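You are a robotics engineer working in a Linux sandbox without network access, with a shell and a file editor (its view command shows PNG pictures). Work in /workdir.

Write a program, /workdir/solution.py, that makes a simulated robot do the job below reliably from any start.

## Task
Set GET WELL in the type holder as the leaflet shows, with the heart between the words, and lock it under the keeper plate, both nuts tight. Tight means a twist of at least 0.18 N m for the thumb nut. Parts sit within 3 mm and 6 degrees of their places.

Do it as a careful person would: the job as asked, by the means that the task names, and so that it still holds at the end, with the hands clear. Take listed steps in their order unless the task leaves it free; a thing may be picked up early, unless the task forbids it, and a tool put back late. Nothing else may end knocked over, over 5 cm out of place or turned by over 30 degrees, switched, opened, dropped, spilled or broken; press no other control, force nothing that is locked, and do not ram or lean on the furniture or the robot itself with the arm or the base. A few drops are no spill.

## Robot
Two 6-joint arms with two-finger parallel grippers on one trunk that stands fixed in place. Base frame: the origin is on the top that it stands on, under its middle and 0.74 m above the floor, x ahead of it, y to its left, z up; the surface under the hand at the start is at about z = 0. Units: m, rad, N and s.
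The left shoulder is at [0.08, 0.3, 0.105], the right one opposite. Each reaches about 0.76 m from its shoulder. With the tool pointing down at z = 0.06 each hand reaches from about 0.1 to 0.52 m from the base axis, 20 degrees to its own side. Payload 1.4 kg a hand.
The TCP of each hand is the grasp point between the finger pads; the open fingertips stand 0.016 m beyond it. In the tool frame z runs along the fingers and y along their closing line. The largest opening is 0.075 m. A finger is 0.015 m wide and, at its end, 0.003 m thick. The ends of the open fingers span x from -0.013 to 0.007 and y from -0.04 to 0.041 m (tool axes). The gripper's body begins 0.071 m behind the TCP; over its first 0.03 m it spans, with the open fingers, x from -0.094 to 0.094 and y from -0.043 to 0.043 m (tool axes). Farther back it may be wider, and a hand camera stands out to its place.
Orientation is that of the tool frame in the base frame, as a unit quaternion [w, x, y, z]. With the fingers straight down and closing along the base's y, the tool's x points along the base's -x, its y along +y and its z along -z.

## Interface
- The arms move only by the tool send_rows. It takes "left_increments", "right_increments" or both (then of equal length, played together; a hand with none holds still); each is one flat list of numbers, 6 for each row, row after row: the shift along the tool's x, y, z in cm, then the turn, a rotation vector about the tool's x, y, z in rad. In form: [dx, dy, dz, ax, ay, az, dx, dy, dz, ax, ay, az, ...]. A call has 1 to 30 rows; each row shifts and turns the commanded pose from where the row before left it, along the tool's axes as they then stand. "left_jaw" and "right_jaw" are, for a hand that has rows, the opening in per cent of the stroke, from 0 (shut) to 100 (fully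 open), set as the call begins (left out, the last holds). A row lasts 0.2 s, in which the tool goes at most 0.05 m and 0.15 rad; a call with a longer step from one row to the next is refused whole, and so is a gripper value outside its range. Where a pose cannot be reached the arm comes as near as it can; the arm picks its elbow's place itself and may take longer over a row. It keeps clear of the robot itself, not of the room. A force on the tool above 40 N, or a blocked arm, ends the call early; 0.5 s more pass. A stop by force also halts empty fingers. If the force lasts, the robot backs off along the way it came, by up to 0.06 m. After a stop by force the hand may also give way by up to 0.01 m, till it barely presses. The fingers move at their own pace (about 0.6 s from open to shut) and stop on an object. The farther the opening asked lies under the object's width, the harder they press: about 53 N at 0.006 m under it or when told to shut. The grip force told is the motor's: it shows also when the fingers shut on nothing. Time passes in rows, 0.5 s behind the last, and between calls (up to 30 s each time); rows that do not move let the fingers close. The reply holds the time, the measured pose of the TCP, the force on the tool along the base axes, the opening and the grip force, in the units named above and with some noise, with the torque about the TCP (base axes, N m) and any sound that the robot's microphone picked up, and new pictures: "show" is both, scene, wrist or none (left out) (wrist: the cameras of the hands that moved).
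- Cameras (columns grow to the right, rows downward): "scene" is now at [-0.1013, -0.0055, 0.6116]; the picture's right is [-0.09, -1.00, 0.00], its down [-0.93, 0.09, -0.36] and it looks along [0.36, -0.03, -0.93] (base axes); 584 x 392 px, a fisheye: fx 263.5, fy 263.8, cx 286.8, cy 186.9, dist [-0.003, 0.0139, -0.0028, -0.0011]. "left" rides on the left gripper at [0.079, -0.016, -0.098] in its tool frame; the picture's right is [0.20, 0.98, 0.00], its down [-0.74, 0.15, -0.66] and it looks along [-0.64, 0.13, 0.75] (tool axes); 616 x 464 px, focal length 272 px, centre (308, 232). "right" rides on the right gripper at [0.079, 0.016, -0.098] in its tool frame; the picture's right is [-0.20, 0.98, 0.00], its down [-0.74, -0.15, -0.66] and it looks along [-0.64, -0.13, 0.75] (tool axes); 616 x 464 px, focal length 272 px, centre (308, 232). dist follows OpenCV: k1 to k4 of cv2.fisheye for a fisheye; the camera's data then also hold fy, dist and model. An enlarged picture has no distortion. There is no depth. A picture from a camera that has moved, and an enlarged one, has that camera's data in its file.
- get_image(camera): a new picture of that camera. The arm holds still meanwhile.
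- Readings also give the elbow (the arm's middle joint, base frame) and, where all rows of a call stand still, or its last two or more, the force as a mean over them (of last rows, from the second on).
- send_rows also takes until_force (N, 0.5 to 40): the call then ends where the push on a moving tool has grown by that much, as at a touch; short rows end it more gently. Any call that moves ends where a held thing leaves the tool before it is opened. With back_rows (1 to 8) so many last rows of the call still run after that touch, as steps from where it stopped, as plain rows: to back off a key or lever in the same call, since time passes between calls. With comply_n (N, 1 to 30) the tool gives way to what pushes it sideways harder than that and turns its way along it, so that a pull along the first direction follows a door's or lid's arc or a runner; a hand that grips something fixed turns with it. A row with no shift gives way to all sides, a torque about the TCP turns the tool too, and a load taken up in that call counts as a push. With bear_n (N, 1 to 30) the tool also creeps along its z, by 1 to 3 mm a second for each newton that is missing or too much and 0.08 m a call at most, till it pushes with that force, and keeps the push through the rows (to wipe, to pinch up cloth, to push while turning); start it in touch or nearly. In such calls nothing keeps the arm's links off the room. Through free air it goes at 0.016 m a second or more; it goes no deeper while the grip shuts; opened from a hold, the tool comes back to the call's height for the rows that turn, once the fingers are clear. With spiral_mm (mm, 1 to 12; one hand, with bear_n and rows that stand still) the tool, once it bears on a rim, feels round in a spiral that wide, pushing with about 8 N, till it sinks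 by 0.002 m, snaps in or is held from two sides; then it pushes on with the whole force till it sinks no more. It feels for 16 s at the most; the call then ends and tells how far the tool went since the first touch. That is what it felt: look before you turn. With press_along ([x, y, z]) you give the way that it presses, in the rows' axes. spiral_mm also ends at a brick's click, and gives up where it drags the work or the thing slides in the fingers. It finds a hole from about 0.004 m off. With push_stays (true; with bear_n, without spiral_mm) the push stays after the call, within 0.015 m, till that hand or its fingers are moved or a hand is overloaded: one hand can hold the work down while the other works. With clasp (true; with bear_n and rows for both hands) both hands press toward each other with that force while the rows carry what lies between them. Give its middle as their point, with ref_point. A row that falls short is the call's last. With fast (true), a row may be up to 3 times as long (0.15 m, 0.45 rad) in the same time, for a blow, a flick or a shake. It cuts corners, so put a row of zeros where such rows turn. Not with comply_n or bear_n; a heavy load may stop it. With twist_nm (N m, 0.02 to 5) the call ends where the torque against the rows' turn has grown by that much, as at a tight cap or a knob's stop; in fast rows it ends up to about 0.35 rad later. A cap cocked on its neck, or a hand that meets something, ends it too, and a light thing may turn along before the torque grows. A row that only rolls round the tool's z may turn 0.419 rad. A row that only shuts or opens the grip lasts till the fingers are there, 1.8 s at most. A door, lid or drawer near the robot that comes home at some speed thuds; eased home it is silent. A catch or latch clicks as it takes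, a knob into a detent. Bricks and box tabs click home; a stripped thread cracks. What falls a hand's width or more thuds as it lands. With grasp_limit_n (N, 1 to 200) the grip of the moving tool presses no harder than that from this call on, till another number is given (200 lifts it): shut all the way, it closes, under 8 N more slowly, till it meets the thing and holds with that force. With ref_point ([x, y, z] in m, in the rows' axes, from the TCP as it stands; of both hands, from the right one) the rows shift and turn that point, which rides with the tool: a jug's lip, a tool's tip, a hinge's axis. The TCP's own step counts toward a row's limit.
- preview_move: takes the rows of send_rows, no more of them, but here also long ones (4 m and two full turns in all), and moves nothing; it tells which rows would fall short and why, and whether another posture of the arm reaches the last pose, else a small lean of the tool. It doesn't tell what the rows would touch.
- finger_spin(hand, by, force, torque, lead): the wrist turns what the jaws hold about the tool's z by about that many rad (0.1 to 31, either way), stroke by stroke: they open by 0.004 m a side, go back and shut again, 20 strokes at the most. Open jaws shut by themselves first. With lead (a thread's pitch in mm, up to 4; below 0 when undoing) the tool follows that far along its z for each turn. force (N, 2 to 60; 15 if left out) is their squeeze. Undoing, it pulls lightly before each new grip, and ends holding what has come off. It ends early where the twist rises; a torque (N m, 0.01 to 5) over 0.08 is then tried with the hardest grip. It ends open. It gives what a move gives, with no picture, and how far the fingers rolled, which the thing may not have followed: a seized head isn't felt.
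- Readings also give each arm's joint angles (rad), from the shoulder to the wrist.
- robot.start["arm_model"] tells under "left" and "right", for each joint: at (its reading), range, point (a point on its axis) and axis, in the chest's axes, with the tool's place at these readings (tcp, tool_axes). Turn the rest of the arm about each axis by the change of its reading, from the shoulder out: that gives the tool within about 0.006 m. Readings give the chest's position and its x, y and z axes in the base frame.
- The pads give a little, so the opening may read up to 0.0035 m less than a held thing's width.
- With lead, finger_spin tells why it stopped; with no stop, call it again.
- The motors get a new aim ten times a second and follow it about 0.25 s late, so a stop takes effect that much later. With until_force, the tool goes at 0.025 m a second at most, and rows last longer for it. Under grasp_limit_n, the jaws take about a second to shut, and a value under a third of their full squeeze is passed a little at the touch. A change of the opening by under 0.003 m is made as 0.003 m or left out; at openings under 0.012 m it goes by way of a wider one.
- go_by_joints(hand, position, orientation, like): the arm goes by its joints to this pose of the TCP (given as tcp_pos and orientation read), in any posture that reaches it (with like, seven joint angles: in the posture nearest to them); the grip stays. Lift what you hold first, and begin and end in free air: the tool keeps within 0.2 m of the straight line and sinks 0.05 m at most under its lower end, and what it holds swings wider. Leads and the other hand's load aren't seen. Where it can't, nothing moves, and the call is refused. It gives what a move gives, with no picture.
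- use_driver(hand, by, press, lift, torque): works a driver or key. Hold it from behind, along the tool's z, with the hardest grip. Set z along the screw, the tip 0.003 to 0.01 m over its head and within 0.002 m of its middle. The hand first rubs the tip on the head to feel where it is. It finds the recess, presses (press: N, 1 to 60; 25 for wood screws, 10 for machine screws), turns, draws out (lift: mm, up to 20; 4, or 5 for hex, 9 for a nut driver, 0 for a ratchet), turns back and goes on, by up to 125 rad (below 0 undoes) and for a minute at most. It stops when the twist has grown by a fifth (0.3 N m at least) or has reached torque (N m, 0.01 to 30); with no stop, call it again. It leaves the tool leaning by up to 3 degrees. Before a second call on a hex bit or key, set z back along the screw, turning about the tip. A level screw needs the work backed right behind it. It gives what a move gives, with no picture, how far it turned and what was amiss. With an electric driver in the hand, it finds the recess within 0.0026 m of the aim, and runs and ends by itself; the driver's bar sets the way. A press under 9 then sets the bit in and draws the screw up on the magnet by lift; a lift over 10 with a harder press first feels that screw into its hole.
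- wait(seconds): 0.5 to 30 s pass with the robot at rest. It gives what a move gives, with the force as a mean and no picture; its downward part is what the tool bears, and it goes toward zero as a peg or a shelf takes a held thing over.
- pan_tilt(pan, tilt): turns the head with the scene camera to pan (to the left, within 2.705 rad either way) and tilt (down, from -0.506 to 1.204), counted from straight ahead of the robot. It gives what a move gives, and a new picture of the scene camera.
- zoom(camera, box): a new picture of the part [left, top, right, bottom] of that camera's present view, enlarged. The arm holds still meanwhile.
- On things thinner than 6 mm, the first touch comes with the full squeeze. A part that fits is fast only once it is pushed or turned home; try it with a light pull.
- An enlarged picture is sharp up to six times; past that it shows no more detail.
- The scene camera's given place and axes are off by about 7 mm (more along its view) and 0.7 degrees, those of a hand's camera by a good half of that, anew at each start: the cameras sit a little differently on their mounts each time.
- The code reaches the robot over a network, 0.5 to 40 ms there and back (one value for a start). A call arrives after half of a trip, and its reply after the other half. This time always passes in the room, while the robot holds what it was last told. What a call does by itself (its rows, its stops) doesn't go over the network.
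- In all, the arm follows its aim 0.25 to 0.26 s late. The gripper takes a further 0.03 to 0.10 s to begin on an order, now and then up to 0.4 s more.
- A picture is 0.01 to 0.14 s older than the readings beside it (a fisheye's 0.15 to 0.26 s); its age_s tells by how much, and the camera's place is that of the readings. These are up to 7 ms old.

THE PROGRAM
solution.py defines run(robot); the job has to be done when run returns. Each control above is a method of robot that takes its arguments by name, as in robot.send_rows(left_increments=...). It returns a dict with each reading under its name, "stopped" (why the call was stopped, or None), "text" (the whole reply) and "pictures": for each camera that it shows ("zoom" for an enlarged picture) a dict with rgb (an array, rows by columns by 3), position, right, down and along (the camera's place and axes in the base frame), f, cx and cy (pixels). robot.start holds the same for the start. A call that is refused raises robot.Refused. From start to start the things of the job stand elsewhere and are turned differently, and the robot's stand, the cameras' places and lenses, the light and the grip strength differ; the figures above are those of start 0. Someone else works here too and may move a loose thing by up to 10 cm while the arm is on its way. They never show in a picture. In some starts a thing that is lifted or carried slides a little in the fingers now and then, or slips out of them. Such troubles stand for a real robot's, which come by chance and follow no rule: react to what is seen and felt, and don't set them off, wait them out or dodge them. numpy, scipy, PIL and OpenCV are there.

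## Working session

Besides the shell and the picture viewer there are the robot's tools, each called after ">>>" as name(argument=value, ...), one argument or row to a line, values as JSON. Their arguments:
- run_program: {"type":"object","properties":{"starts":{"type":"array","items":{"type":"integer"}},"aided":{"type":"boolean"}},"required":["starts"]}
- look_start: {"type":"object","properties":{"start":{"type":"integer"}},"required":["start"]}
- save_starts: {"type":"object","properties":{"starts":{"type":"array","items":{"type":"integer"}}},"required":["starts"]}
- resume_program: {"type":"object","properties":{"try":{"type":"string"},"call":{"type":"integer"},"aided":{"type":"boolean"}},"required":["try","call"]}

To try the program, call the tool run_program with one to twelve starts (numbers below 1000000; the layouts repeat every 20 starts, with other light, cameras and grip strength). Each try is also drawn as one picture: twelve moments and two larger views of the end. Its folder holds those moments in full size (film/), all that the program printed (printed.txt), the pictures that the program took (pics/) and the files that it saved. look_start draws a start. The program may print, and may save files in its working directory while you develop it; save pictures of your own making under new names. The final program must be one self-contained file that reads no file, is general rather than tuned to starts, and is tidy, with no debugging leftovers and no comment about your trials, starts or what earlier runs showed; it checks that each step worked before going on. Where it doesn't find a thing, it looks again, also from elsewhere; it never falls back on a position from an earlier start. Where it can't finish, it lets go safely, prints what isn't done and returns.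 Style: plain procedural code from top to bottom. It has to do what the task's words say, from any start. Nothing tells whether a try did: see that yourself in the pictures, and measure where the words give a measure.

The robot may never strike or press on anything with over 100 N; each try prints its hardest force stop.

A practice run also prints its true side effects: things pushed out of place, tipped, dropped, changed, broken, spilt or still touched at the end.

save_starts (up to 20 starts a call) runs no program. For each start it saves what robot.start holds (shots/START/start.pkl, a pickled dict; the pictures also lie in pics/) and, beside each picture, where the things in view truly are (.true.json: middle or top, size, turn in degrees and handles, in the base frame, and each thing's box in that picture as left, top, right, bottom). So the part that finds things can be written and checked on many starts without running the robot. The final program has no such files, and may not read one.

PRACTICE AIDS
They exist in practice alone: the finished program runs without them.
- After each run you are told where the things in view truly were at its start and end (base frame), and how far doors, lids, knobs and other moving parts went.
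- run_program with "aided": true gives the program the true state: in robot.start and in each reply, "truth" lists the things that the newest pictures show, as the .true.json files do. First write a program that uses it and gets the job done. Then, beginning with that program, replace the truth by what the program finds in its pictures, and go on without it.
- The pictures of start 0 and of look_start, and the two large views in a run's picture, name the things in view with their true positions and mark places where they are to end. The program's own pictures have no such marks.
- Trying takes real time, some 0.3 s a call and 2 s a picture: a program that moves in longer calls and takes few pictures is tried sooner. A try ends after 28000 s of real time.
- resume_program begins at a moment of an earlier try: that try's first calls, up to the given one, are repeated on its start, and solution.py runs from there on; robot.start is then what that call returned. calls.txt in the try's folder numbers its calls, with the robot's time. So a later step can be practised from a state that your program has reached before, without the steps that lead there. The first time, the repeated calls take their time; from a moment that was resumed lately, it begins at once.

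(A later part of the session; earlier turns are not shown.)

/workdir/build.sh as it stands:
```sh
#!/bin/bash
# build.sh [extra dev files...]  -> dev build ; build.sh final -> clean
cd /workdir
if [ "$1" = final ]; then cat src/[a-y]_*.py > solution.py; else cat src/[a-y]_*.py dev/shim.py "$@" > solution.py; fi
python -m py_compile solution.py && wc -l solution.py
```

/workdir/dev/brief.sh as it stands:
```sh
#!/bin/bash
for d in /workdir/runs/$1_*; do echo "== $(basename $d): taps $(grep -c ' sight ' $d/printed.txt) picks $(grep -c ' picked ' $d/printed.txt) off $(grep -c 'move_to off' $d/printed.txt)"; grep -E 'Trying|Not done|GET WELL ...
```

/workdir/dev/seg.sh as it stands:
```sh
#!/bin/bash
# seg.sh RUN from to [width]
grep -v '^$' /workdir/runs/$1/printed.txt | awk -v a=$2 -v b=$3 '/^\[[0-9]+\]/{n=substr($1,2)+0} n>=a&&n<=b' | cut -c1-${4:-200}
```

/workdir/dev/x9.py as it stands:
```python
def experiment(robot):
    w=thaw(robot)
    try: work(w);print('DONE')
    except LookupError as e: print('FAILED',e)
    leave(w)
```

View /tmp/a.png

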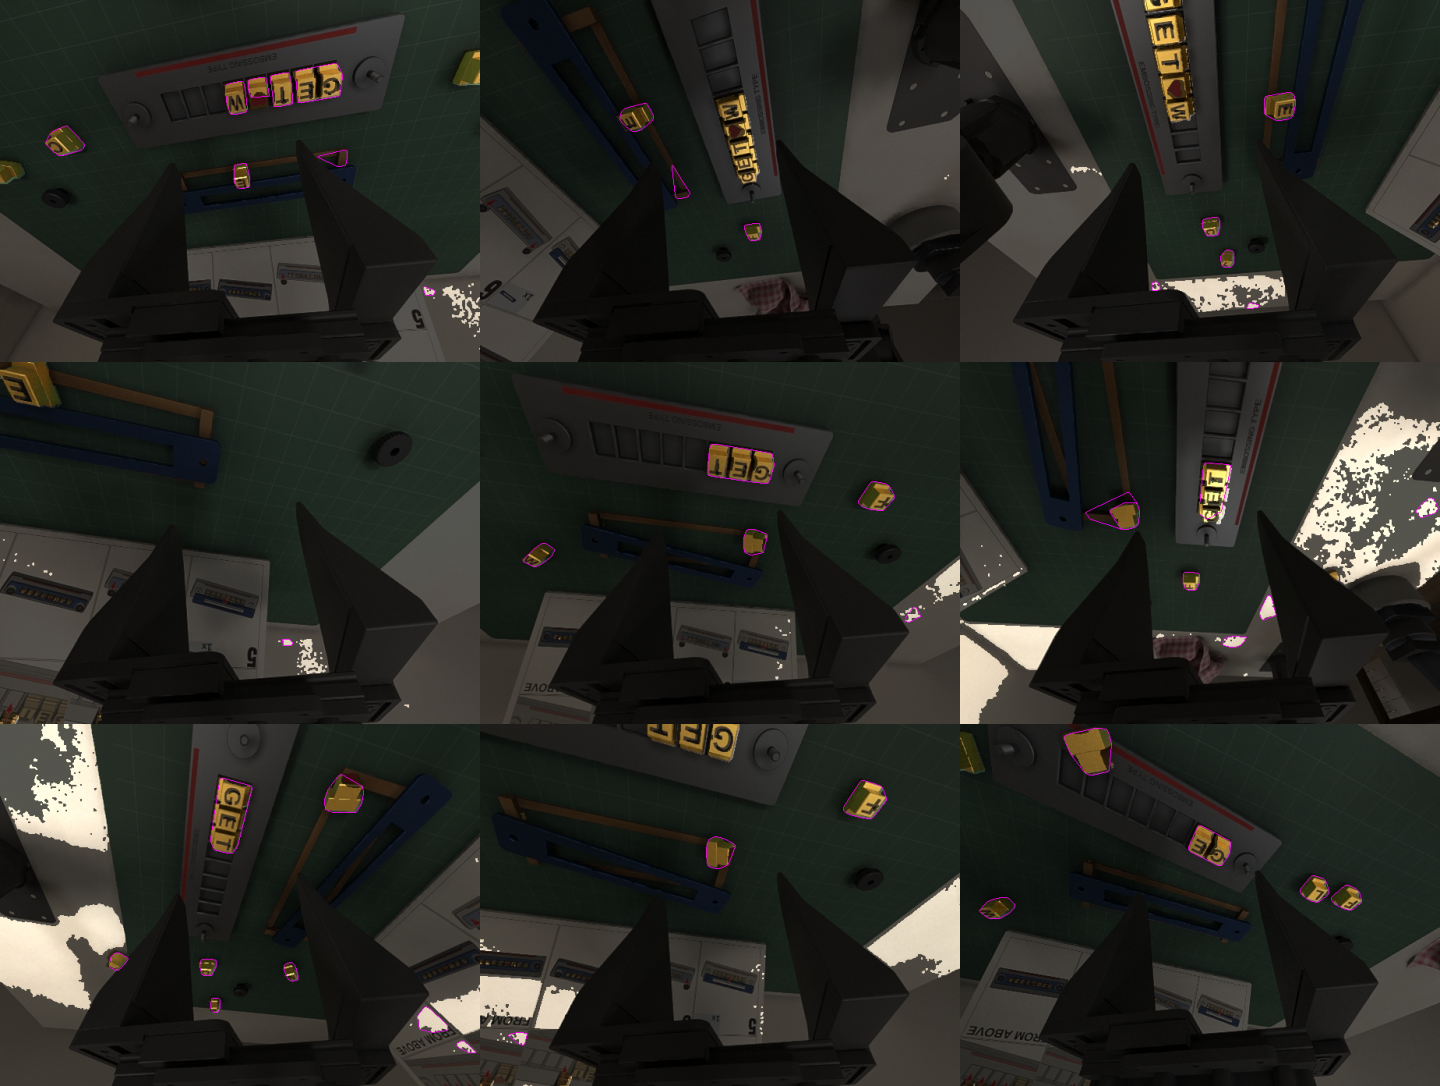

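```bash
cd /workdir/dev && export OMP_NUM_THREADS=1 OPENBLAS_NUM_THREADS=1; (python rp.py 032_start12 640 & python rp.py 032_start11 775; wait); ls -la st_032*; sed -n 640,644p ../runs/032_start12/calls.txt | cut -c1-120; cd ..; ./build.sh dev/w1.py dev/st_032_start12_640.py dev/x9.py
```

```text
-rw-r--r-- 1 agent agent 8322 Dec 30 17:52 st_032_start11_775.py
-rw-r--r-- 1 agent agent 8494 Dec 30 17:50 st_032_start12_640.py
640 876.0 s go_by_joints
641 876.0 s preview_move
642 880.7 s send_rows
643 880.8 s get_image
644 881.0 s zoom
2210 solution.py
```

>>> resume_program(
  try="032_start12",
  call=640,
)

```text
start 12: the program ran to its end; ended at 1763 s after 503 calls; force stops 0; side effects: none; picture: runs/033_start12/film.png
truly, at the start (base frame, m): type holder middle [0.255, -0.28, 0.026], turned -90.0 degrees; letter g block middle [0.307, 0.088, 0.019], turned -165.0 degrees; letter e block middle [0.032, -0.471, 0.013], turned -178.0 degrees; letter t block middle [0.188, 0.004, 0.019], turned -31.0 degrees; heart block middle [0.241, -0.581, 0.019], turned 86.0 degrees; letter w block middle [0.428, -0.491, 0.019], turned -10.0 degrees; letter e block middle [0.401, 0.06, 0.019], turned 135.0 degrees; letter l block middle [0.292, -0.579, 0.019], turned -23.0 degrees; letter l block middle [0.127, -0.069, 0.015], turned 88.0 degrees; keeper plate middle [0.375, -0.28, 0.018], turned -90.0 degrees; thumb nut middle [0.333, -0.018, 0.015], turned 163.0 degrees; plate rest middle [0.375, -0.28, 0.011], turned -90.0 degrees; project board middle [0.425, -0.28, 0.003], turned -90.0 degrees; gingham middle [0.248, 0.264, 0.024], its own corners [[0.278, 0.361, 0.003], [0.176, 0.301, 0.001], [0.218, 0.324, 0.027], [0.367, 0.181,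 0.001]], 22% lying open; leaflet middle [0.606, -0.28, 0.139], turned -90.0 degrees; letter f block middle [0.27, -0.08, 0.019], turned -90.0 degrees
truly, at the end (base frame, m): type holder middle [0.255, -0.28, 0.026], turned -90.0 degrees; letter g block middle [0.255, -0.211, 0.029], turned -90.0 degrees; letter e block middle [0.255, -0.231, 0.029], turned -90.0 degrees; letter t block middle [0.255, -0.25, 0.029], turned -91.0 degrees; heart block middle [0.255, -0.27, 0.029], turned -90.0 degrees; letter w block middle [0.255, -0.29, 0.029], turned -90.0 degrees; letter e block middle [0.255, -0.309, 0.029], turned -90.0 degrees; letter l block middle [0.255, -0.329, 0.029], turned -89.0 degrees; letter l block middle [0.255, -0.348, 0.029], turned -90.0 degrees; keeper plate middle [0.255, -0.279, 0.031], turned -90.0 degrees; thumb nut middle [0.255, -0.176, 0.043], turned 115.0 degrees; thumb nut middle [0.255, -0.384, 0.043], turned -106.0 degrees; letter c block middle [0.27, -0.48, 0.019], turned -83.0 degrees; gingham middle [0.248, 0.264, 0.024], its own corners [[0.278, 0.361, 0.003], [0.176, 0.301, 0.001], [0.218, 0.324, 0.027], [0.367, 0.181, 0.001]], 22% lying open; plate rest middle [0.375, -0.28, 0.011], turned -90.0 degrees; project board middle [0.425, -0.28, 0.003], turned -90.0 degrees
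```

```bash
cd /workdir; dev/seg.sh 033_start12 0 90 220; dev/brief.sh 033; ./build.sh dev/w1.py dev/st_032_start11_775.py dev/x9.py
```

```text
[6]   about holder 0.00/0.00 [ 250 -282   23]! | plate 0.00/0.00 [ 370 -284   18] | C 0.92/2.30 [ 265 -482   18]! | nut 0.00/1.76 [ 341 -552   18]! | L/t15 0.93/2.19 [122 -72  15]! | F 0.94/2.34 [264 -83  18]! | nut 0.00
[7] grip block:E (340.0 -302.7 8.0 yaw -88.6 tilt 5.5) right w 16 relay lean 0 play 7.0 calls 1
[11]   about E 0.95/2.17 [ 344 -303   21]!T
[11]  found True block:E (343.4 -303.2 9.1 yaw -88.7 tilt 5.1) s 0.86 m 2.17 0.95
[12] grip block:E (343.4 -303.2 9.1 yaw -88.7 tilt 5.1) right w 18 set lean 5 play 7.0 calls 1
[15]   about E 0.95/2.14 [ 345 -304   21]!T
[15]  found True block:E (343.6 -303.6 9.1 yaw -88.8 tilt 5.0) s 0.91 m 2.14 0.95
[24]  picked 9 gap 17.1 held off [-0.5 -0.1 -0.5] [-0.2 -0.  -0. ] True b0.90 b0.91 b0.91
[27]   sight [ -2.2   0.7 -32.1] max 2.3 held off [-0.5 -0.1 -0.4] [-0.1 -0.4  0.3] (250.0 -282.2 23.2 yaw -89.9 tilt 0.2) ?0.63 ?0.87 b0.89 F [0.0, -1.6, 0.1]
[30]   sight [ 0.9 -1.  -9.4] max 1.3 held off [-0.4 -0.1 -0.6] [-0.2 -0.1  0. ] (250.0 -282.2 23.0 yaw -89.9 tilt 0.5) ?0.83 ?0.84 b0.90 F [1.1, -1.4, -0.3]
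[33]   sight [-0.2 -0.3 -1.6] max 0.3 held off [-0.5 -0.1 -0.5] [-0.2 -0.2 -0. ] (249.9 -282.2 22.9 yaw -89.9 tilt 0.6) ?0.82 ?0.82 b0.88 F [-0.1, 0.0, -0.2]
[38]  sits True block:E [ 0.1  0.   0.3 -0.8 -0.   0.1] ?0.85 ?0.83 b0.85
[39] grip block:L (286.9 -580.2 6.3 yaw -23.3 tilt 0.2) right w 18 set lean 0 play 7.0 calls 1
[42]   about L 0.97/2.28 [ 287 -581   18]!
[42]  found True block:L (287.0 -580.8 6.2 yaw -23.3 tilt 0.1) s 0.87 m 2.28 0.97
[54]  picked 12 gap 17.1 held off [ 0.4 -0.1 -0.2] [-0.2  0.  -0.1] True b0.89 b0.92 b0.92
[57]   sight [  0.1  -1.2 -30.2] max 1.1 held off [-0.1 -0.1 -2.2] [-0.2  2.6 -0.2] (250.1 -281.9 23.4 yaw -89.9 tilt 0.3) b0.72 b0.57 b0.92 F [0.2, -0.1, 0.0]
[60]   sight [-0.2 -0.1 -7.9] max 0.4 held off [-0.1 -0.1 -2.3] [-0.1  2.3 -0.3] (250.0 -281.9 23.1 yaw -89.7 tilt 0.4) ?0.80 ?0.69 b0.91 F [-1.3, -0.1, -0.2]
[63]   sight [-0.2  0.  -2. ] max 0.3 held off [-0.1 -0.1 -2.3] [-0.3  2.8 -0.2] (250.1 -282.0 23.0 yaw -89.9 tilt 0.5) ?0.81 ?0.75 b0.92 F [-0.7, 0.4, -0.3]
[68]  sits True block:L [-0.1  0.2 -0.3  0.4  0.4  0.7] ?0.80 ?0.83 b0.89
[69] grip block:L (125.5 -71.8 3.0 yaw 87.9 tilt 15.7) right w 16 relay lean 8 play 7.0 calls 1
[72]   about L/t15 0.93/1.97 [122 -71  15]!
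[72]  found True block:L (125.3 -71.8 3.2 yaw 87.6 tilt 15.9) s 0.74 m 1.97 0.93
[82]  picked 10 gap 15.4 held off [0.7 0.1 1.3] [ 0.6 -0.  -0.4] True b0.64 b0.59 b0.92
[83]  spot (247.0 -29.1 5.1 yaw -120.6 tilt 0.3)
== 033_start12: taps 21 picks 8 off 0
      1 Trying the keeper plate again, as the right arm stopped: stopped in row 5 (right hand): the held thing left the tool; the commanded pose is now the measured one.
      1 calls 504 cpu 109
[347] True 4 h -0.5 0.36, 0.39;[482] True 3 h -0.7 0.41, 0.4;[496] True 3 h -0.4 0.36, 0.44;
2210 solution.py
```

>>> resume_program(
  try="032_start11",
  call=775,
)

```text
start 11: the program ran to its end; ended at 2468 s after 773 calls; force stops 0; side effects: none; picture: runs/034_start11/film.png
truly, at the start (base frame, m): type holder middle [0.305, -0.23, 0.026], turned -90.0 degrees; letter g block middle [0.288, 0.096, 0.019], turned -166.0 degrees; letter t block middle [0.324, -0.066, 0.019], turned -141.0 degrees; heart block middle [0.11, -0.42, 0.013], turned 145.0 degrees; letter w block middle [0.462, -0.412, 0.019], turned 41.0 degrees; letter e block middle [0.365, 0.002, 0.019], turned -76.0 degrees; letter l block middle [0.173, -0.458, 0.013], turned 49.0 degrees; letter l block middle [0.107, -0.041, 0.013], turned 117.0 degrees; keeper plate middle [0.425, -0.23, 0.018], turned -90.0 degrees; thumb nut middle [0.395, 0.04, 0.015], turned -90.0 degrees; thumb nut middle [0.395, -0.5, 0.015], turned -90.0 degrees; plate rest middle [0.425, -0.23, 0.011], turned -90.0 degrees; gingham middle [0.298, 0.314, 0.024], its own corners [[0.328, 0.411, 0.003], [0.226, 0.351, 0.001], [0.268, 0.374, 0.027], [0.417, 0.231, 0.001]], 22% lying open; project board middle [0.475, -0.23, 0.003], turned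 -90.0 degrees; letter c block middle [0.32, -0.43, 0.019], turned -83.0 degrees; leaflet middle [0.656, -0.23, 0.139], turned -90.0 degrees
truly, at the end (base frame, m): type holder middle [0.305, -0.23, 0.026], turned -90.0 degrees; letter g block middle [0.305, -0.161, 0.029], turned -89.0 degrees; letter e block middle [0.305, -0.259, 0.029], turned -90.0 degrees; letter t block middle [0.305, -0.2, 0.029], turned -90.0 degrees; heart block middle [0.305, -0.22, 0.029], turned -90.0 degrees; letter w block middle [0.305, -0.239, 0.029], turned -90.0 degrees; letter e block middle [0.305, -0.181, 0.029], turned -90.0 degrees; letter l block middle [0.305, -0.278, 0.029], turned -90.0 degrees; letter l block middle [0.305, -0.298, 0.029], turned -90.0 degrees; keeper plate middle [0.305, -0.23, 0.031], turned -90.0 degrees; thumb nut middle [0.305, -0.126, 0.043], turned -83.0 degrees; thumb nut middle [0.305, -0.334, 0.043], turned -88.0 degrees; letter c block middle [0.32, -0.43, 0.019], turned -83.0 degrees; gingham middle [0.298, 0.314, 0.024], its own corners [[0.328, 0.411, 0.003], [0.226, 0.351, 0.001], [0.268, 0.374, 0.027], [0.417, 0.231, 0.001]], 22% lying open; plate rest middle [0.425, -0.23, 0.011], turned -90.0 degrees
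```

```bash
cd /workdir; dev/brief.sh 034; cp -r src dev/src_034; ./build.sh dev/w1.py
```

```text
== 034_start11: taps 29 picks 13 off 4
      1 [14]  found False block:None (399.1 -155.0 18.1 yaw 88.7 tilt 69.2) s 0.78 m 1.69 0.00
      1 [22]  found False plate:None (421.5 -232.3 15.0 yaw 90.7 tilt 0.0) s 0.00 m 0.00 0.00
      1 [23]  found False block:None (399.1 -155.0 18.1 yaw 88.7 tilt 69.2) s 0.78 m 1.69 0.00
      1 [26]  found False plate:None (421.5 -232.3 15.0 yaw 90.7 tilt 0.0) s 0.00 m 0.00 0.00
      1 [27]  found False block:None (399.1 -155.0 18.1 yaw 88.7 tilt 69.2) s 0.78 m 1.69 0.00
      1 [31]  found False plate:None (421.5 -232.3 15.0 yaw 90.7 tilt 0.0) s 0.00 m 0.00 0.00
      1 [32]  found False block:None (399.1 -155.0 18.1 yaw 88.7 tilt 69.2) s 0.78 m 1.69 0.00
      1 Trying the heart in pocket 4 again, as the right arm stopped: stopped in row 5 (right hand): the held thing left the tool; the commanded pose is now the measured one.
      1 [356]  found False plate:None (421.5 -232.3 15.0 yaw 90.7 tilt 0.0) s 0.00 m 0.00 0.00
      1 [359]  found False plate:None (421.5 -232.3 15.0 yaw 90.7 tilt 0.0) s 0.00 m 0.00 0.00
      1 [363]  found False plate:None (421.5 -232.3 15.0 yaw 90.7 tilt 0.0) s 0.00 m 0.00 0.00
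      1 Trying the left nut again, as the right arm stopped: out of reach.
      1 calls 774 cpu 237
[597] True 7 h -0.4 0.38, 0.42;[619]   tight True 2 h -0.1 [0.37, 0.47];[754] True 7 h -0.3 0.37, 0.41;[766]   tight True 2 h -0.0 [0.33, 0.51];
2204 solution.py
```

>>> run_program(
  starts=[87,90,91,94,95,96,98,99,102,101,104,109],
)

```text
start 87: the program ran to its end; ended at 1455 s after 984 calls; force stops 0; side effects: none; picture: runs/035_start87/film.png
truly, at the start (base frame, m): type holder middle [0.302, -0.135, 0.026], turned -91.0 degrees; letter g block middle [0.196, 0.183, 0.019], turned -62.0 degrees; letter e block middle [0.351, -0.498, 0.019], turned -171.0 degrees; letter t block middle [0.251, 0.181, 0.019], turned -80.0 degrees; heart block middle [0.467, -0.42, 0.019], turned -83.0 degrees; letter w block middle [0.502, -0.348, 0.019], turned -86.0 degrees; letter e block middle [0.224, 0.079, 0.019], turned 58.0 degrees; letter l block middle [0.317, 0.214, 0.019], turned 150.0 degrees; keeper plate middle [0.422, -0.136, 0.018], turned -91.0 degrees; thumb nut middle [0.376, 0.151, 0.015], turned 41.0 degrees; thumb nut middle [0.38, -0.39, 0.015], turned -47.0 degrees; letter c block middle [0.314, -0.335, 0.019], turned -84.0 degrees; gingham middle [0.298, 0.414, 0.024], its own corners [[0.328, 0.511, 0.003], [0.226, 0.451, 0.001], [0.268, 0.474, 0.027], [0.417, 0.331, 0.001]], 22% lying open; plate rest middle [0.422, -0.136, 0.011], turned -91.0 degrees; project board middle [0.472, -0.137, 0.003], turned -91.0 degrees; letter f block middle [0.32, 0.065, 0.019], turned -91.0 degrees
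truly, at the end (base frame, m): type holder middle [0.302, -0.135, 0.026], turned -91.0 degrees; letter g block middle [0.303, -0.066, 0.029], turned -91.0 degrees; letter e block middle [0.302, -0.085, 0.029], turned -91.0 degrees; letter t block middle [0.302, -0.105, 0.029], turned -91.0 degrees; heart block middle [0.302, -0.124, 0.029], turned -91.0 degrees; keeper plate middle [0.302, -0.135, 0.031], turned -91.0 degrees; thumb nut middle [0.303, -0.031, 0.043], turned 81.0 degrees; thumb nut middle [0.3, -0.239, 0.043], turned -24.0 degrees; gingham middle [0.298, 0.414, 0.024], its own corners [[0.328, 0.511, 0.003], [0.226, 0.451, 0.001], [0.268, 0.474, 0.027], [0.417, 0.331, 0.001]], 22% lying open; letter c block middle [0.314, -0.335, 0.019], turned -84.0 degrees

start 90: the program ran to its end; ended at 1435 s after 976 calls; force stops 0; side effects: none; picture: runs/035_start90/film.png
truly, at the start (base frame, m): type holder middle [0.236, -0.177, 0.026], turned -82.0 degrees; letter g block middle [0.166, 0.108, 0.019], turned -9.0 degrees; letter e block middle [0.283, -0.428, 0.019], turned -84.0 degrees; letter t block middle [0.124, 0.146, 0.017], turned -71.0 degrees; letter w block middle [0.469, -0.13, 0.019], turned 120.0 degrees; letter e block middle [0.413, 0.184, 0.019], turned 46.0 degrees; letter l block middle [0.343, -0.469, 0.019], turned 159.0 degrees; letter l block middle [0.312, 0.187, 0.019], turned -64.0 degrees; keeper plate middle [0.373, -0.141, 0.018], turned -89.0 degrees; thumb nut middle [0.337, 0.128, 0.015], turned -89.0 degrees; thumb nut middle [0.349, -0.411, 0.015], turned -89.0 degrees; letter c block middle [0.273, -0.343, 0.019], turned -82.0 degrees; plate rest middle [0.373, -0.141, 0.011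], turned -89.0 degrees; project board middle [0.423, -0.14, 0.003], turned -89.0 degrees; gingham middle [0.248, 0.414, 0.024], its own corners [[0.278, 0.511, 0.003], [0.176, 0.451, 0.001], [0.218, 0.474, 0.027], [0.367, 0.331, 0.001]], 22% lying open; leaflet middle [0.604, -0.136, 0.139], turned -89.0 degrees
truly, at the end (base frame, m): type holder middle [0.236, -0.177, 0.026], turned -82.0 degrees; letter g block middle [0.226, -0.109, 0.029], turned -82.0 degrees; letter e block middle [0.229, -0.128, 0.029], turned -82.0 degrees; letter t block middle [0.232, -0.147, 0.029], turned -82.0 degrees; heart block middle [0.234, -0.167, 0.029], turned -82.0 degrees; letter w block middle [0.238, -0.186, 0.029], turned -82.0 degrees; letter e block middle [0.24, -0.206, 0.029], turned -82.0 degrees; letter l block middle [0.243, -0.225, 0.029], turned -81.0 degrees; letter l block middle [0.245, -0.244, 0.029], turned -82.0 degrees; keeper plate middle [0.236, -0.177, 0.031], turned -82.0 degrees; thumb nut middle [0.222, -0.074, 0.043], turned 151.0 degrees; thumb nut middle [0.251, -0.28, 0.043], turned -71.0 degrees; gingham middle [0.248, 0.414, 0.024], its own corners [[0.278, 0.511, 0.003], [0.176, 0.451, 0.001], [0.218, 0.474, 0.027], [0.367, 0.331, 0.001]], 22% lying open; letter c block middle [0.273, -0.343, 0.019], turned -82.0 degrees

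start 91: the program ran to its end; ended at 1450 s after 1023 calls; force stops 0; side effects: none; picture: runs/035_start91/film.png
truly, at the start (base frame, m): type holder middle [0.305, -0.23, 0.026], turned -90.0 degrees; letter g block middle [0.288, 0.096, 0.019], turned -166.0 degrees; letter e block middle [0.356, -0.568, 0.019], turned -162.0 degrees; letter t block middle [0.324, -0.066, 0.019], turned -141.0 degrees; heart block middle [0.11, -0.42, 0.013], turned 145.0 degrees; letter w block middle [0.462, -0.412, 0.019], turned 41.0 degrees; letter e block middle [0.365, 0.002, 0.019], turned -76.0 degrees; letter l block middle [0.173, -0.458, 0.013], turned 49.0 degrees; letter l block middle [0.107, -0.041, 0.013], turned 117.0 degrees; keeper plate middle [0.425, -0.23, 0.018], turned -90.0 degrees; thumb nut middle [0.395, 0.04, 0.015], turned -90.0 degrees; thumb nut middle [0.395, -0.5, 0.015], turned -90.0 degrees; plate rest middle [0.425, -0.23, 0.011], turned -90.0 degrees; gingham middle [0.298, 0.314, 0.024], its own corners [[0.328, 0.411, 0.003], [0.226, 0.351, 0.001], [0.268, 0.374, 0.027], [0.417, 0.231, 0.001]], 22% lying open; project board middle [0.475, -0.23, 0.003], turned -90.0 degrees; letter c block middle [0.32, -0.43, 0.019], turned -83.0 degrees
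truly, at the end (base frame, m): type holder middle [0.305, -0.23, 0.026], turned -90.0 degrees; letter g block middle [0.305, -0.161, 0.029], turned -90.0 degrees; letter w block middle [0.305, -0.239, 0.029], turned -90.0 degrees; letter e block middle [0.305, -0.181, 0.029], turned -90.0 degrees; letter l block middle [0.305, -0.299, 0.029], turned -90.0 degrees; keeper plate middle [0.305, -0.23, 0.031], turned -90.0 degrees; thumb nut middle [0.305, -0.126, 0.043], turned -53.0 degrees; thumb nut middle [0.305, -0.334, 0.043], turned -90.0 degrees; letter c block middle [0.32, -0.43, 0.019], turned -83.0 degrees; gingham middle [0.298, 0.314, 0.024], its own corners [[0.328, 0.411, 0.003], [0.226, 0.351, 0.001], [0.268, 0.374, 0.027], [0.417, 0.231, 0.001]], 22% lying open; plate rest middle [0.425, -0.23, 0.011], turned -90.0 degrees

start 94: the program ran to its end; ended at 1358 s after 899 calls; force stops 0; side effects: none; picture: runs/035_start94/film.png
truly, at the start (base frame, m): type holder middle [0.284, -0.14, 0.026], turned -90.0 degrees; letter g block middle [0.269, 0.167, 0.019], turned -84.0 degrees; letter e block middle [0.425, -0.475, 0.019], turned -83.0 degrees; letter t block middle [0.224, 0.226, 0.019], turned 174.0 degrees; heart block middle [0.185, -0.486, 0.019], turned -116.0 degrees; letter w block middle [0.426, -0.285, 0.019], turned 176.0 degrees; letter e block middle [0.389, 0.085, 0.019], turned 171.0 degrees; letter l block middle [0.345, -0.479, 0.019], turned 114.0 degrees; letter l block middle [0.236, 0.083, 0.019], turned 170.0 degrees; keeper plate middle [0.404, -0.139, 0.018], turned -90.0 degrees; thumb nut middle [0.372, 0.131, 0.015], turned -90.0 degrees; thumb nut middle [0.367, -0.391, 0.015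], turned -100.0 degrees; letter c block middle [0.3, -0.34, 0.019], turned -83.0 degrees; gingham middle [0.298, 0.414, 0.024], its own corners [[0.328, 0.511, 0.003], [0.226, 0.451, 0.001], [0.268, 0.474, 0.027], [0.417, 0.331, 0.001]], 22% lying open; plate rest middle [0.404, -0.139, 0.011], turned -90.0 degrees; project board middle [0.454, -0.139, 0.003], turned -90.0 degrees
truly, at the end (base frame, m): type holder middle [0.283, -0.139, 0.026], turned -90.0 degrees; letter g block middle [0.283, -0.071, 0.029], turned -90.0 degrees; letter e block middle [0.283, -0.169, 0.029], turned -90.0 degrees; letter t block middle [0.283, -0.11, 0.029], turned -90.0 degrees; heart block middle [0.283, -0.13, 0.029], turned -90.0 degrees; letter w block middle [0.283, -0.149, 0.029], turned -90.0 degrees; letter e block middle [0.283, -0.09, 0.029], turned -90.0 degrees; letter l block middle [0.283, -0.188, 0.029], turned -90.0 degrees; letter l block middle [0.283, -0.208, 0.029], turned -90.0 degrees; keeper plate middle [0.283, -0.14, 0.031], turned -90.0 degrees; thumb nut middle [0.283, -0.035, 0.043], turned 36.0 degrees; thumb nut middle [0.283, -0.243, 0.043], turned -80.0 degrees; gingham middle [0.298, 0.414, 0.024], its own corners [[0.328, 0.511, 0.003], [0.226, 0.451, 0.001], [0.268, 0.474, 0.027], [0.417, 0.331, 0.001]], 22% lying open; letter c block middle [0.3, -0.34, 0.019], turned -83.0 degrees

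start 95: the program ran to its end; ended at 1396 s after 892 calls; force stops 0; side effects: none; picture: runs/035_start95/film.png
truly, at the start (base frame, m): type holder middle [0.287, -0.131, 0.026], turned -90.0 degrees; letter g block middle [0.186, 0.07, 0.019], turned 78.0 degrees; letter e block middle [0.195, -0.335, 0.019], turned 65.0 degrees; letter t block middle [0.188, 0.212, 0.019], turned -27.0 degrees; heart block middle [0.365, -0.468, 0.019], turned 139.0 degrees; letter w block middle [0.5, -0.228, 0.019], turned 57.0 degrees; letter e block middle [0.191, 0.163, 0.019], turned -159.0 degrees; letter l block middle [0.413, -0.461, 0.019], turned -34.0 degrees; letter l block middle [0.438, 0.079, 0.019], turned -95.0 degrees; keeper plate middle [0.407, -0.132, 0.018], turned -90.0 degrees; thumb nut middle [0.379, 0.138, 0.015], turned -90.0 degrees; thumb nut middle [0.394, -0.409, 0.015], turned -69.0 degrees; letter c block middle [0.3, -0.331, 0.019], turned -83.0 degrees; gingham middle [0.298, 0.414, 0.024], its own corners [[0.328, 0.511, 0.003], [0.226, 0.451, 0.001], [0.268, 0.474, 0.027], [0.417, 0.331, 0.001]], 22% lying open; plate rest middle [0.407, -0.132, 0.011], turned -90.0 degrees; project board middle [0.457, -0.132, 0.003], turned -90.0 degrees
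truly, at the end (base frame, m): type holder middle [0.287, -0.13, 0.026], turned -90.0 degrees; letter g block middle [0.287, -0.062, 0.029], turned -90.0 degrees; letter e block middle [0.286, -0.16, 0.029], turned -90.0 degrees; letter t block middle [0.287, -0.101, 0.029], turned -91.0 degrees; heart block middle [0.286, -0.12, 0.029], turned -90.0 degrees; letter w block middle [0.286, -0.14, 0.029], turned -90.0 degrees; letter e block middle [0.287, -0.081, 0.029], turned -91.0 degrees; letter l block middle [0.286, -0.199, 0.029], turned -90.0 degrees; letter l block middle [0.286, -0.179, 0.029], turned -91.0 degrees; keeper plate middle [0.287, -0.131, 0.031], turned -90.0 degrees; thumb nut middle [0.287, -0.026, 0.043], turned -145.0 degrees; thumb nut middle [0.286, -0.234, 0.043], turned -43.0 degrees; gingham middle [0.298, 0.414, 0.024], its own corners [[0.328, 0.511, 0.003], [0.226, 0.451, 0.001], [0.268, 0.474, 0.027], [0.417, 0.331, 0.001]], 22% lying open; letter c block middle [0.3, -0.331, 0.019], turned -83.0 degrees

start 96: the program ran to its end; ended at 1439 s after 946 calls; force stops 0; side effects: none; picture: runs/035_start96/film.png
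truly, at the start (base frame, m): type holder middle [0.288, -0.15, 0.026], turned 76.0 degrees; letter g block middle [0.471, 0.102, 0.019], turned -175.0 degrees; letter t block middle [0.178, 0.176, 0.016], turned -55.0 degrees; heart block middle [0.423, -0.475, 0.019], turned -175.0 degrees; letter w block middle [0.364, -0.308, 0.019], turned 80.0 degrees; letter e block middle [0.348, 0.237, 0.019], turned -101.0 degrees; letter l block middle [0.351, -0.486, 0.019], turned 129.0 degrees; letter l block middle [0.152, 0.052, 0.013], turned -91.0 degrees; keeper plate middle [0.425, -0.13, 0.018], turned -90.0 degrees; thumb nut middle [0.382, 0.131, 0.015], turned -122.0 degrees; thumb nut middle [0.395, -0.4, 0.015], turned -90.0 degrees; letter c block middle [0.32, -0.33, 0.019], turned -83.0 degrees; gingham middle [0.298, 0.414, 0.024], its own corners [[0.328, 0.511, 0.003], [0.226, 0.451, 0.001], [0.268, 0.474, 0.027], [0.417, 0.331, 0.001]], 22% lying open; plate rest middle [0.425, -0.13, 0.011], turned -90.0 degrees; project board middle [0.475, -0.13, 0.003], turned -90.0 degrees; letter f block middle [0.32, 0.07, 0.019], turned -90.0 degrees
truly, at the end (base frame, m): type holder middle [0.288, -0.15, 0.026], turned 76.0 degrees; letter g block middle [0.271, -0.217, 0.029], turned 76.0 degrees; letter e block middle [0.276, -0.198, 0.029], turned 76.0 degrees; letter t block middle [0.281, -0.179, 0.029], turned 75.0 degrees; heart block middle [0.285, -0.16, 0.029], turned 75.0 degrees; letter w block middle [0.291, -0.14, 0.029], turned 76.0 degrees; letter e block middle [0.295, -0.122, 0.029], turned 76.0 degrees; letter l block middle [0.305, -0.083, 0.029], turned 76.0 degrees; letter l block middle [0.3, -0.102, 0.029], turned 76.0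 degrees; keeper plate middle [0.288, -0.15, 0.031], turned -104.0 degrees; thumb nut middle [0.313, -0.049, 0.043], turned 137.0 degrees; thumb nut middle [0.262, -0.251, 0.043], turned -67.0 degrees; gingham middle [0.298, 0.414, 0.024], its own corners [[0.328, 0.511, 0.003], [0.226, 0.451, 0.001], [0.268, 0.474, 0.027], [0.417, 0.331, 0.001]], 22% lying open; letter c block middle [0.32, -0.33, 0.019], turned -83.0 degrees

start 98: the program ran to its end; ended at 1455 s after 964 calls; force stops 0; side effects: none; picture: runs/035_start98/film.png
truly, at the start (base frame, m): type holder middle [0.303, -0.046, 0.026], turned -90.0 degrees; letter g block middle [0.294, 0.247, 0.019], turned 145.0 degrees; letter t block middle [0.247, 0.198, 0.019], turned 164.0 degrees; heart block middle [0.183, -0.256, 0.017], turned 51.0 degrees; letter w block middle [0.466, -0.263, 0.019], turned 52.0 degrees; letter e block middle [0.231, 0.246, 0.019], turned 131.0 degrees; letter l block middle [0.408, -0.364, 0.019], turned 143.0 degrees; letter l block middle [0.434, 0.197, 0.019], turned -30.0 degrees; keeper plate middle [0.423, -0.045, 0.018], turned -90.0 degrees; thumb nut middle [0.392, 0.225, 0.015], turned -90.0 degrees; thumb nut middle [0.394, -0.315, 0.015], turned -90.0 degrees; letter c block middle [0.319, -0.246, 0.019], turned -83.0 degrees; letter f block middle [0.317, 0.154, 0.019], turned -90.0 degrees; gingham middle [0.298, 0.514, 0.024], its own corners [[0.328, 0.611, 0.003], [0.226, 0.551, 0.001], [0.268, 0.574, 0.027], [0.417, 0.431, 0.001]], 22% lying open; plate rest middle [0.423, -0.045, 0.011], turned -90.0 degrees; project board middle [0.473, -0.045, 0.003], turned -90.0 degrees
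truly, at the end (base frame, m): type holder middle [0.303, -0.046, 0.026], turned -90.0 degrees; letter g block middle [0.303, 0.023, 0.029], turned -90.0 degrees; letter t block middle [0.303, -0.016, 0.029], turned -90.0 degrees; letter e block middle [0.303, 0.004, 0.029], turned -90.0 degrees; keeper plate middle [0.303, -0.045, 0.031], turned -90.0 degrees; thumb nut middle [0.303, 0.058, 0.043], turned -42.0 degrees; thumb nut middle [0.303, -0.15, 0.043], turned -83.0 degrees; gingham middle [0.298, 0.514, 0.024], its own corners [[0.328, 0.611, 0.003], [0.226, 0.551, 0.001], [0.268, 0.574, 0.027], [0.417, 0.431, 0.001]], 22% lying open; letter c block middle [0.319, -0.246, 0.019], turned -83.0 degrees; letter f block middle [0.317, 0.154, 0.019], turned -90.0 degrees

start 99: the program ran to its end; ended at 1941 s after 1319 calls; force stops 0; side effects: none; picture: runs/035_start99/film.png
truly, at the start (base frame, m): type holder middle [0.305, -0.13, 0.026], turned -90.0 degrees; letter g block middle [0.293, 0.176, 0.019], turned -169.0 degrees; letter e block middle [0.422, -0.471, 0.019], turned -93.0 degrees; letter t block middle [0.495, 0.093, 0.019], turned 111.0 degrees; letter w block middle [0.456, -0.319, 0.019], turned 7.0 degrees; letter e block middle [0.451, 0.219, 0.019], turned 26.0 degrees; letter l block middle [0.298, -0.411, 0.019], turned 27.0 degrees; letter l block middle [0.386, 0.207, 0.019], turned -174.0 degrees; keeper plate middle [0.425, -0.13, 0.018], turned -90.0 degrees; thumb nut middle [0.395, 0.14, 0.015], turned -90.0 degrees; thumb nut middle [0.395, -0.4, 0.015], turned -90.0 degrees; letter c block middle [0.32, -0.33, 0.019], turned -83.0 degrees; gingham middle [0.298, 0.414, 0.024], its own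 corners [[0.328, 0.511, 0.003], [0.226, 0.451, 0.001], [0.268, 0.474, 0.027], [0.417, 0.331, 0.001]], 22% lying open; plate rest middle [0.425, -0.13, 0.011], turned -90.0 degrees; project board middle [0.475, -0.13, 0.003], turned -90.0 degrees; letter f block middle [0.32, 0.07, 0.019], turned -90.0 degrees
truly, at the end (base frame, m): type holder middle [0.305, -0.13, 0.026], turned -90.0 degrees; letter g block middle [0.306, -0.061, 0.029], turned -90.0 degrees; letter e block middle [0.305, -0.159, 0.029], turned -90.0 degrees; letter t block middle [0.305, -0.1, 0.029], turned -90.0 degrees; heart block middle [0.305, -0.12, 0.029], turned -90.0 degrees; letter w block middle [0.305, -0.139, 0.029], turned -90.0 degrees; letter e block middle [0.305, -0.081, 0.029], turned -90.0 degrees; letter l block middle [0.305, -0.178, 0.029], turned -90.0 degrees; letter l block middle [0.305, -0.198, 0.029], turned -90.0 degrees; keeper plate middle [0.305, -0.13, 0.031], turned -90.0 degrees; thumb nut middle [0.305, -0.026, 0.043], turned 38.0 degrees; thumb nut middle [0.305, -0.234, 0.043], turned -101.0 degrees; gingham middle [0.298, 0.414, 0.024], its own corners [[0.328, 0.511, 0.003], [0.226, 0.451, 0.001], [0.268, 0.474, 0.027], [0.417, 0.331, 0.001]], 22% lying open; letter c block middle [0.32, -0.33, 0.019], turned -83.0 degrees

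start 102: the program ran to its end; ended at 1856 s after 1226 calls; force stops 0; side effects: none; picture: runs/035_start102/film.png
truly, at the start (base frame, m): type holder middle [0.31, -0.066, 0.026], turned -84.0 degrees; letter g block middle [0.163, 0.115, 0.013], turned -104.0 degrees; letter e block middle [0.162, -0.291, 0.013], turned 30.0 degrees; letter t block middle [0.285, 0.286, 0.019], turned 159.0 degrees; heart block middle [0.302, -0.433, 0.019], turned -85.0 degrees; letter w block middle [0.521, 0.003, 0.019], turned 20.0 degrees; letter e block middle [0.214, 0.174, 0.019], turned -61.0 degrees; letter l block middle [0.275, -0.373, 0.019], turned -105.0 degrees; letter l block middle [0.381, 0.261, 0.019], turned 166.0 degrees; keeper plate middle [0.425, -0.08, 0.018], turned -90.0 degrees; thumb nut middle [0.395, 0.19, 0.015], turned -90.0 degrees; thumb nut middle [0.395, -0.35, 0.015], turned -90.0 degrees; letter c block middle [0.32, -0.28, 0.019], turned -83.0 degrees; letter f block middle [0.32, 0.12, 0.019], turned -90.0 degrees; gingham middle [0.298, 0.464, 0.024], its own corners [[0.328, 0.561, 0.003], [0.226, 0.501, 0.001], [0.268, 0.524, 0.027], [0.417, 0.381, 0.001]], 22% lying open; plate rest middle [0.425, -0.08, 0.011], turned -90.0 degrees
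truly, at the end (base frame, m): type holder middle [0.31, -0.066, 0.026], turned -84.0 degrees; letter g block middle [0.303, 0.002, 0.029], turned -84.0 degrees; letter e block middle [0.305, -0.017, 0.029], turned -84.0 degrees; letter t block middle [0.307, -0.037, 0.029], turned -84.0 degrees; letter w block middle [0.311, -0.075, 0.029], turned -84.0 degrees; letter e block middle [0.313, -0.095, 0.029], turned -84.0 degrees; letter l block middle [0.317, -0.134, 0.029], turned -84.0 degrees; keeper plate middle [0.31, -0.066, 0.031], turned -84.0 degrees; thumb nut middle [0.299, 0.038, 0.043], turned -135.0 degrees; thumb nut middle [0.321, -0.169, 0.043], turned -87.0 degrees; gingham middle [0.298, 0.464, 0.024], its own corners [[0.328, 0.561, 0.003], [0.226, 0.501, 0.001], [0.268, 0.524, 0.027], [0.417, 0.381, 0.001]], 22% lying open; letter c block middle [0.32, -0.28, 0.019], turned -83.0 degrees; letter f block middle [0.32, 0.12, 0.019], turned -90.0 degrees

start 101: the program ran to its end; ended at 1442 s after 946 calls; force stops 0; side effects: none; picture: runs/035_start101/film.png
truly, at the start (base frame, m): type holder middle [0.299, -0.138, 0.026], turned -94.0 degrees; letter g block middle [0.279, 0.192, 0.019], turned 57.0 degrees; letter e block middle [0.383, -0.474, 0.019], turned 2.0 degrees; letter t block middle [0.356, 0.19, 0.019], turned 147.0 degrees; letter w block middle [0.484, -0.154, 0.019], turned 26.0 degrees; letter e block middle [0.449, 0.114, 0.019], turned 170.0 degrees; letter l block middle [0.443, -0.408, 0.019], turned 130.0 degrees; letter l block middle [0.206, 0.164, 0.019], turned 105.0 degrees; keeper plate middle [0.418, -0.145, 0.018], turned -94.0 degrees; thumb nut middle [0.405, 0.126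, 0.015], turned -94.0 degrees; thumb nut middle [0.372, -0.413, 0.015], turned -94.0 degrees; letter c block middle [0.301, -0.338, 0.019], turned -87.0 degrees; gingham middle [0.298, 0.414, 0.024], its own corners [[0.328, 0.511, 0.003], [0.226, 0.451, 0.001], [0.268, 0.474, 0.027], [0.417, 0.331, 0.001]], 22% lying open; plate rest middle [0.418, -0.145, 0.011], turned -94.0 degrees; project board middle [0.468, -0.148, 0.003], turned -94.0 degrees; letter f block middle [0.326, 0.061, 0.019], turned -94.0 degrees
truly, at the end (base frame, m): type holder middle [0.298, -0.137, 0.026], turned -94.0 degrees; letter g block middle [0.302, -0.069, 0.029], turned -93.0 degrees; letter e block middle [0.296, -0.166, 0.029], turned -93.0 degrees; letter t block middle [0.3, -0.108, 0.029], turned -94.0 degrees; letter e block middle [0.301, -0.089, 0.029], turned -94.0 degrees; letter l block middle [0.295, -0.186, 0.029], turned -94.0 degrees; letter l block middle [0.294, -0.206, 0.029], turned -93.0 degrees; keeper plate middle [0.298, -0.137, 0.031], turned -94.0 degrees; thumb nut middle [0.305, -0.034, 0.043], turned -163.0 degrees; thumb nut middle [0.291, -0.241, 0.043], turned -72.0 degrees; gingham middle [0.298, 0.414, 0.024], its own corners [[0.328, 0.511, 0.003], [0.226, 0.451, 0.001], [0.268, 0.474, 0.027], [0.417, 0.331, 0.001]], 22% lying open; letter c block middle [0.301, -0.338, 0.019], turned -87.0 degrees

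start 104: the program ran to its end; ended at 1429 s after 952 calls; force stops 0; side effects: none; picture: runs/035_start104/film.png
truly, at the start (base frame, m): type holder middle [0.305, -0.13, 0.026], turned -90.0 degrees; letter g block middle [0.369, 0.229, 0.019], turned 49.0 degrees; letter e block middle [0.469, -0.409, 0.019], turned 58.0 degrees; letter t block middle [0.411, 0.083, 0.019], turned 51.0 degrees; letter w block middle [0.412, -0.286, 0.019], turned -171.0 degrees; letter e block middle [0.474, 0.19, 0.019], turned -179.0 degrees; letter l block middle [0.502, 0.084, 0.019], turned 16.0 degrees; keeper plate middle [0.425, -0.13, 0.018], turned -90.0 degrees; thumb nut middle [0.395, 0.14, 0.015], turned -90.0 degrees; thumb nut middle [0.399, -0.389, 0.015], turned 39.0 degrees; letter c block middle [0.32, -0.33, 0.019], turned -83.0 degrees; gingham middle [0.298, 0.414, 0.024], its own corners [[0.328, 0.511, 0.003], [0.226, 0.451, 0.001], [0.268, 0.474, 0.027], [0.417, 0.331, 0.001]], 22% lying open; plate rest middle [0.425, -0.13, 0.011], turned -90.0 degrees; project board middle [0.475, -0.13, 0.003], turned -90.0 degrees; letter f block middle [0.32, 0.07, 0.019], turned -90.0 degrees; leaflet middle [0.656, -0.13, 0.139], turned -90.0 degrees
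truly, at the end (base frame, m): type holder middle [0.305, -0.13, 0.026], turned -90.0 degrees; letter g block middle [0.306, -0.061, 0.029], turned -90.0 degrees; letter t block middle [0.306, -0.1, 0.029], turned -90.0 degrees; heart block middle [0.306, -0.119, 0.029], turned -90.0 degrees; letter e block middle [0.305, -0.081, 0.029], turned -90.0 degrees; letter l block middle [0.305, -0.178, 0.029], turned -90.0 degrees; keeper plate middle [0.305, -0.13, 0.031], turned -90.0 degrees; thumb nut middle [0.306, -0.026, 0.043], turned -71.0 degrees; thumb nut middle [0.305, -0.234, 0.043], turned 31.0 degrees; gingham middle [0.298, 0.414, 0.024], its own corners [[0.328, 0.511, 0.003], [0.226, 0.451, 0.001], [0.268, 0.474, 0.027], [0.417, 0.331, 0.001]], 22% lying open; letter c block middle [0.32, -0.33, 0.019], turned -83.0 degrees

start 109: the program ran to its end; ended at 1747 s after 1151 calls; force stops 0; side effects: none; picture: runs/035_start109/film.png
truly, at the start (base frame, m): type holder middle [0.299, -0.056, 0.026], turned 93.0 degrees; letter g block middle [0.481, 0.188, 0.019], turned 9.0 degrees; letter e block middle [0.248, -0.341, 0.019], turned -53.0 degrees; letter t block middle [0.24, 0.308, 0.019], turned -27.0 degrees; heart block middle [0.192, -0.298, 0.019], turned -71.0 degrees; letter w block middle [0.498, -0.102, 0.019], turned 81.0 degrees; letter e block middle [0.195, 0.241, 0.019], turned -35.0 degrees; letter l block middle [0.284, -0.395, 0.019], turned 168.0 degrees; letter l block middle [0.395, 0.288, 0.019], turned -37.0 degrees; keeper plate middle [0.408, -0.037, 0.018], turned -90.0 degrees; thumb nut middle [0.379, 0.233, 0.015], turned -90.0 degrees; thumb nut middle [0.39, -0.316, 0.015], turned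 -114.0 degrees; letter c block middle [0.303, -0.237, 0.019], turned -83.0 degrees; letter f block middle [0.304, 0.163, 0.019], turned -90.0 degrees; gingham middle [0.298, 0.514, 0.024], its own corners [[0.328, 0.611, 0.003], [0.226, 0.551, 0.001], [0.268, 0.574, 0.027], [0.417, 0.431, 0.001]], 22% lying open; plate rest middle [0.408, -0.037, 0.011], turned -90.0 degrees
truly, at the end (base frame, m): type holder middle [0.299, -0.056, 0.026], turned 93.0 degrees; letter g block middle [0.303, -0.124, 0.029], turned 93.0 degrees; letter e block middle [0.302, -0.104, 0.029], turned 94.0 degrees; letter t block middle [0.301, -0.085, 0.029], turned 93.0 degrees; heart block middle [0.3, -0.065, 0.029], turned 93.0 degrees; letter w block middle [0.299, -0.046, 0.029], turned 93.0 degrees; letter e block middle [0.298, -0.027, 0.029], turned 93.0 degrees; letter l block middle [0.295, 0.013, 0.029], turned 93.0 degrees; letter l block middle [0.296, -0.007, 0.029], turned 94.0 degrees; keeper plate middle [0.299, -0.055, 0.031], turned -86.0 degrees; thumb nut middle [0.293, 0.048, 0.043], turned -74.0 degrees; thumb nut middle [0.305, -0.159, 0.043], turned -80.0 degrees; gingham middle [0.298, 0.514, 0.024], its own corners [[0.328, 0.611, 0.003], [0.226, 0.551, 0.001], [0.268, 0.574, 0.027], [0.417, 0.431, 0.001]], 22% lying open; letter c block middle [0.303, -0.237, 0.019], turned -83.0 degrees; letter f block middle [0.304, 0.163, 0.019], turned -90.0 degrees
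```

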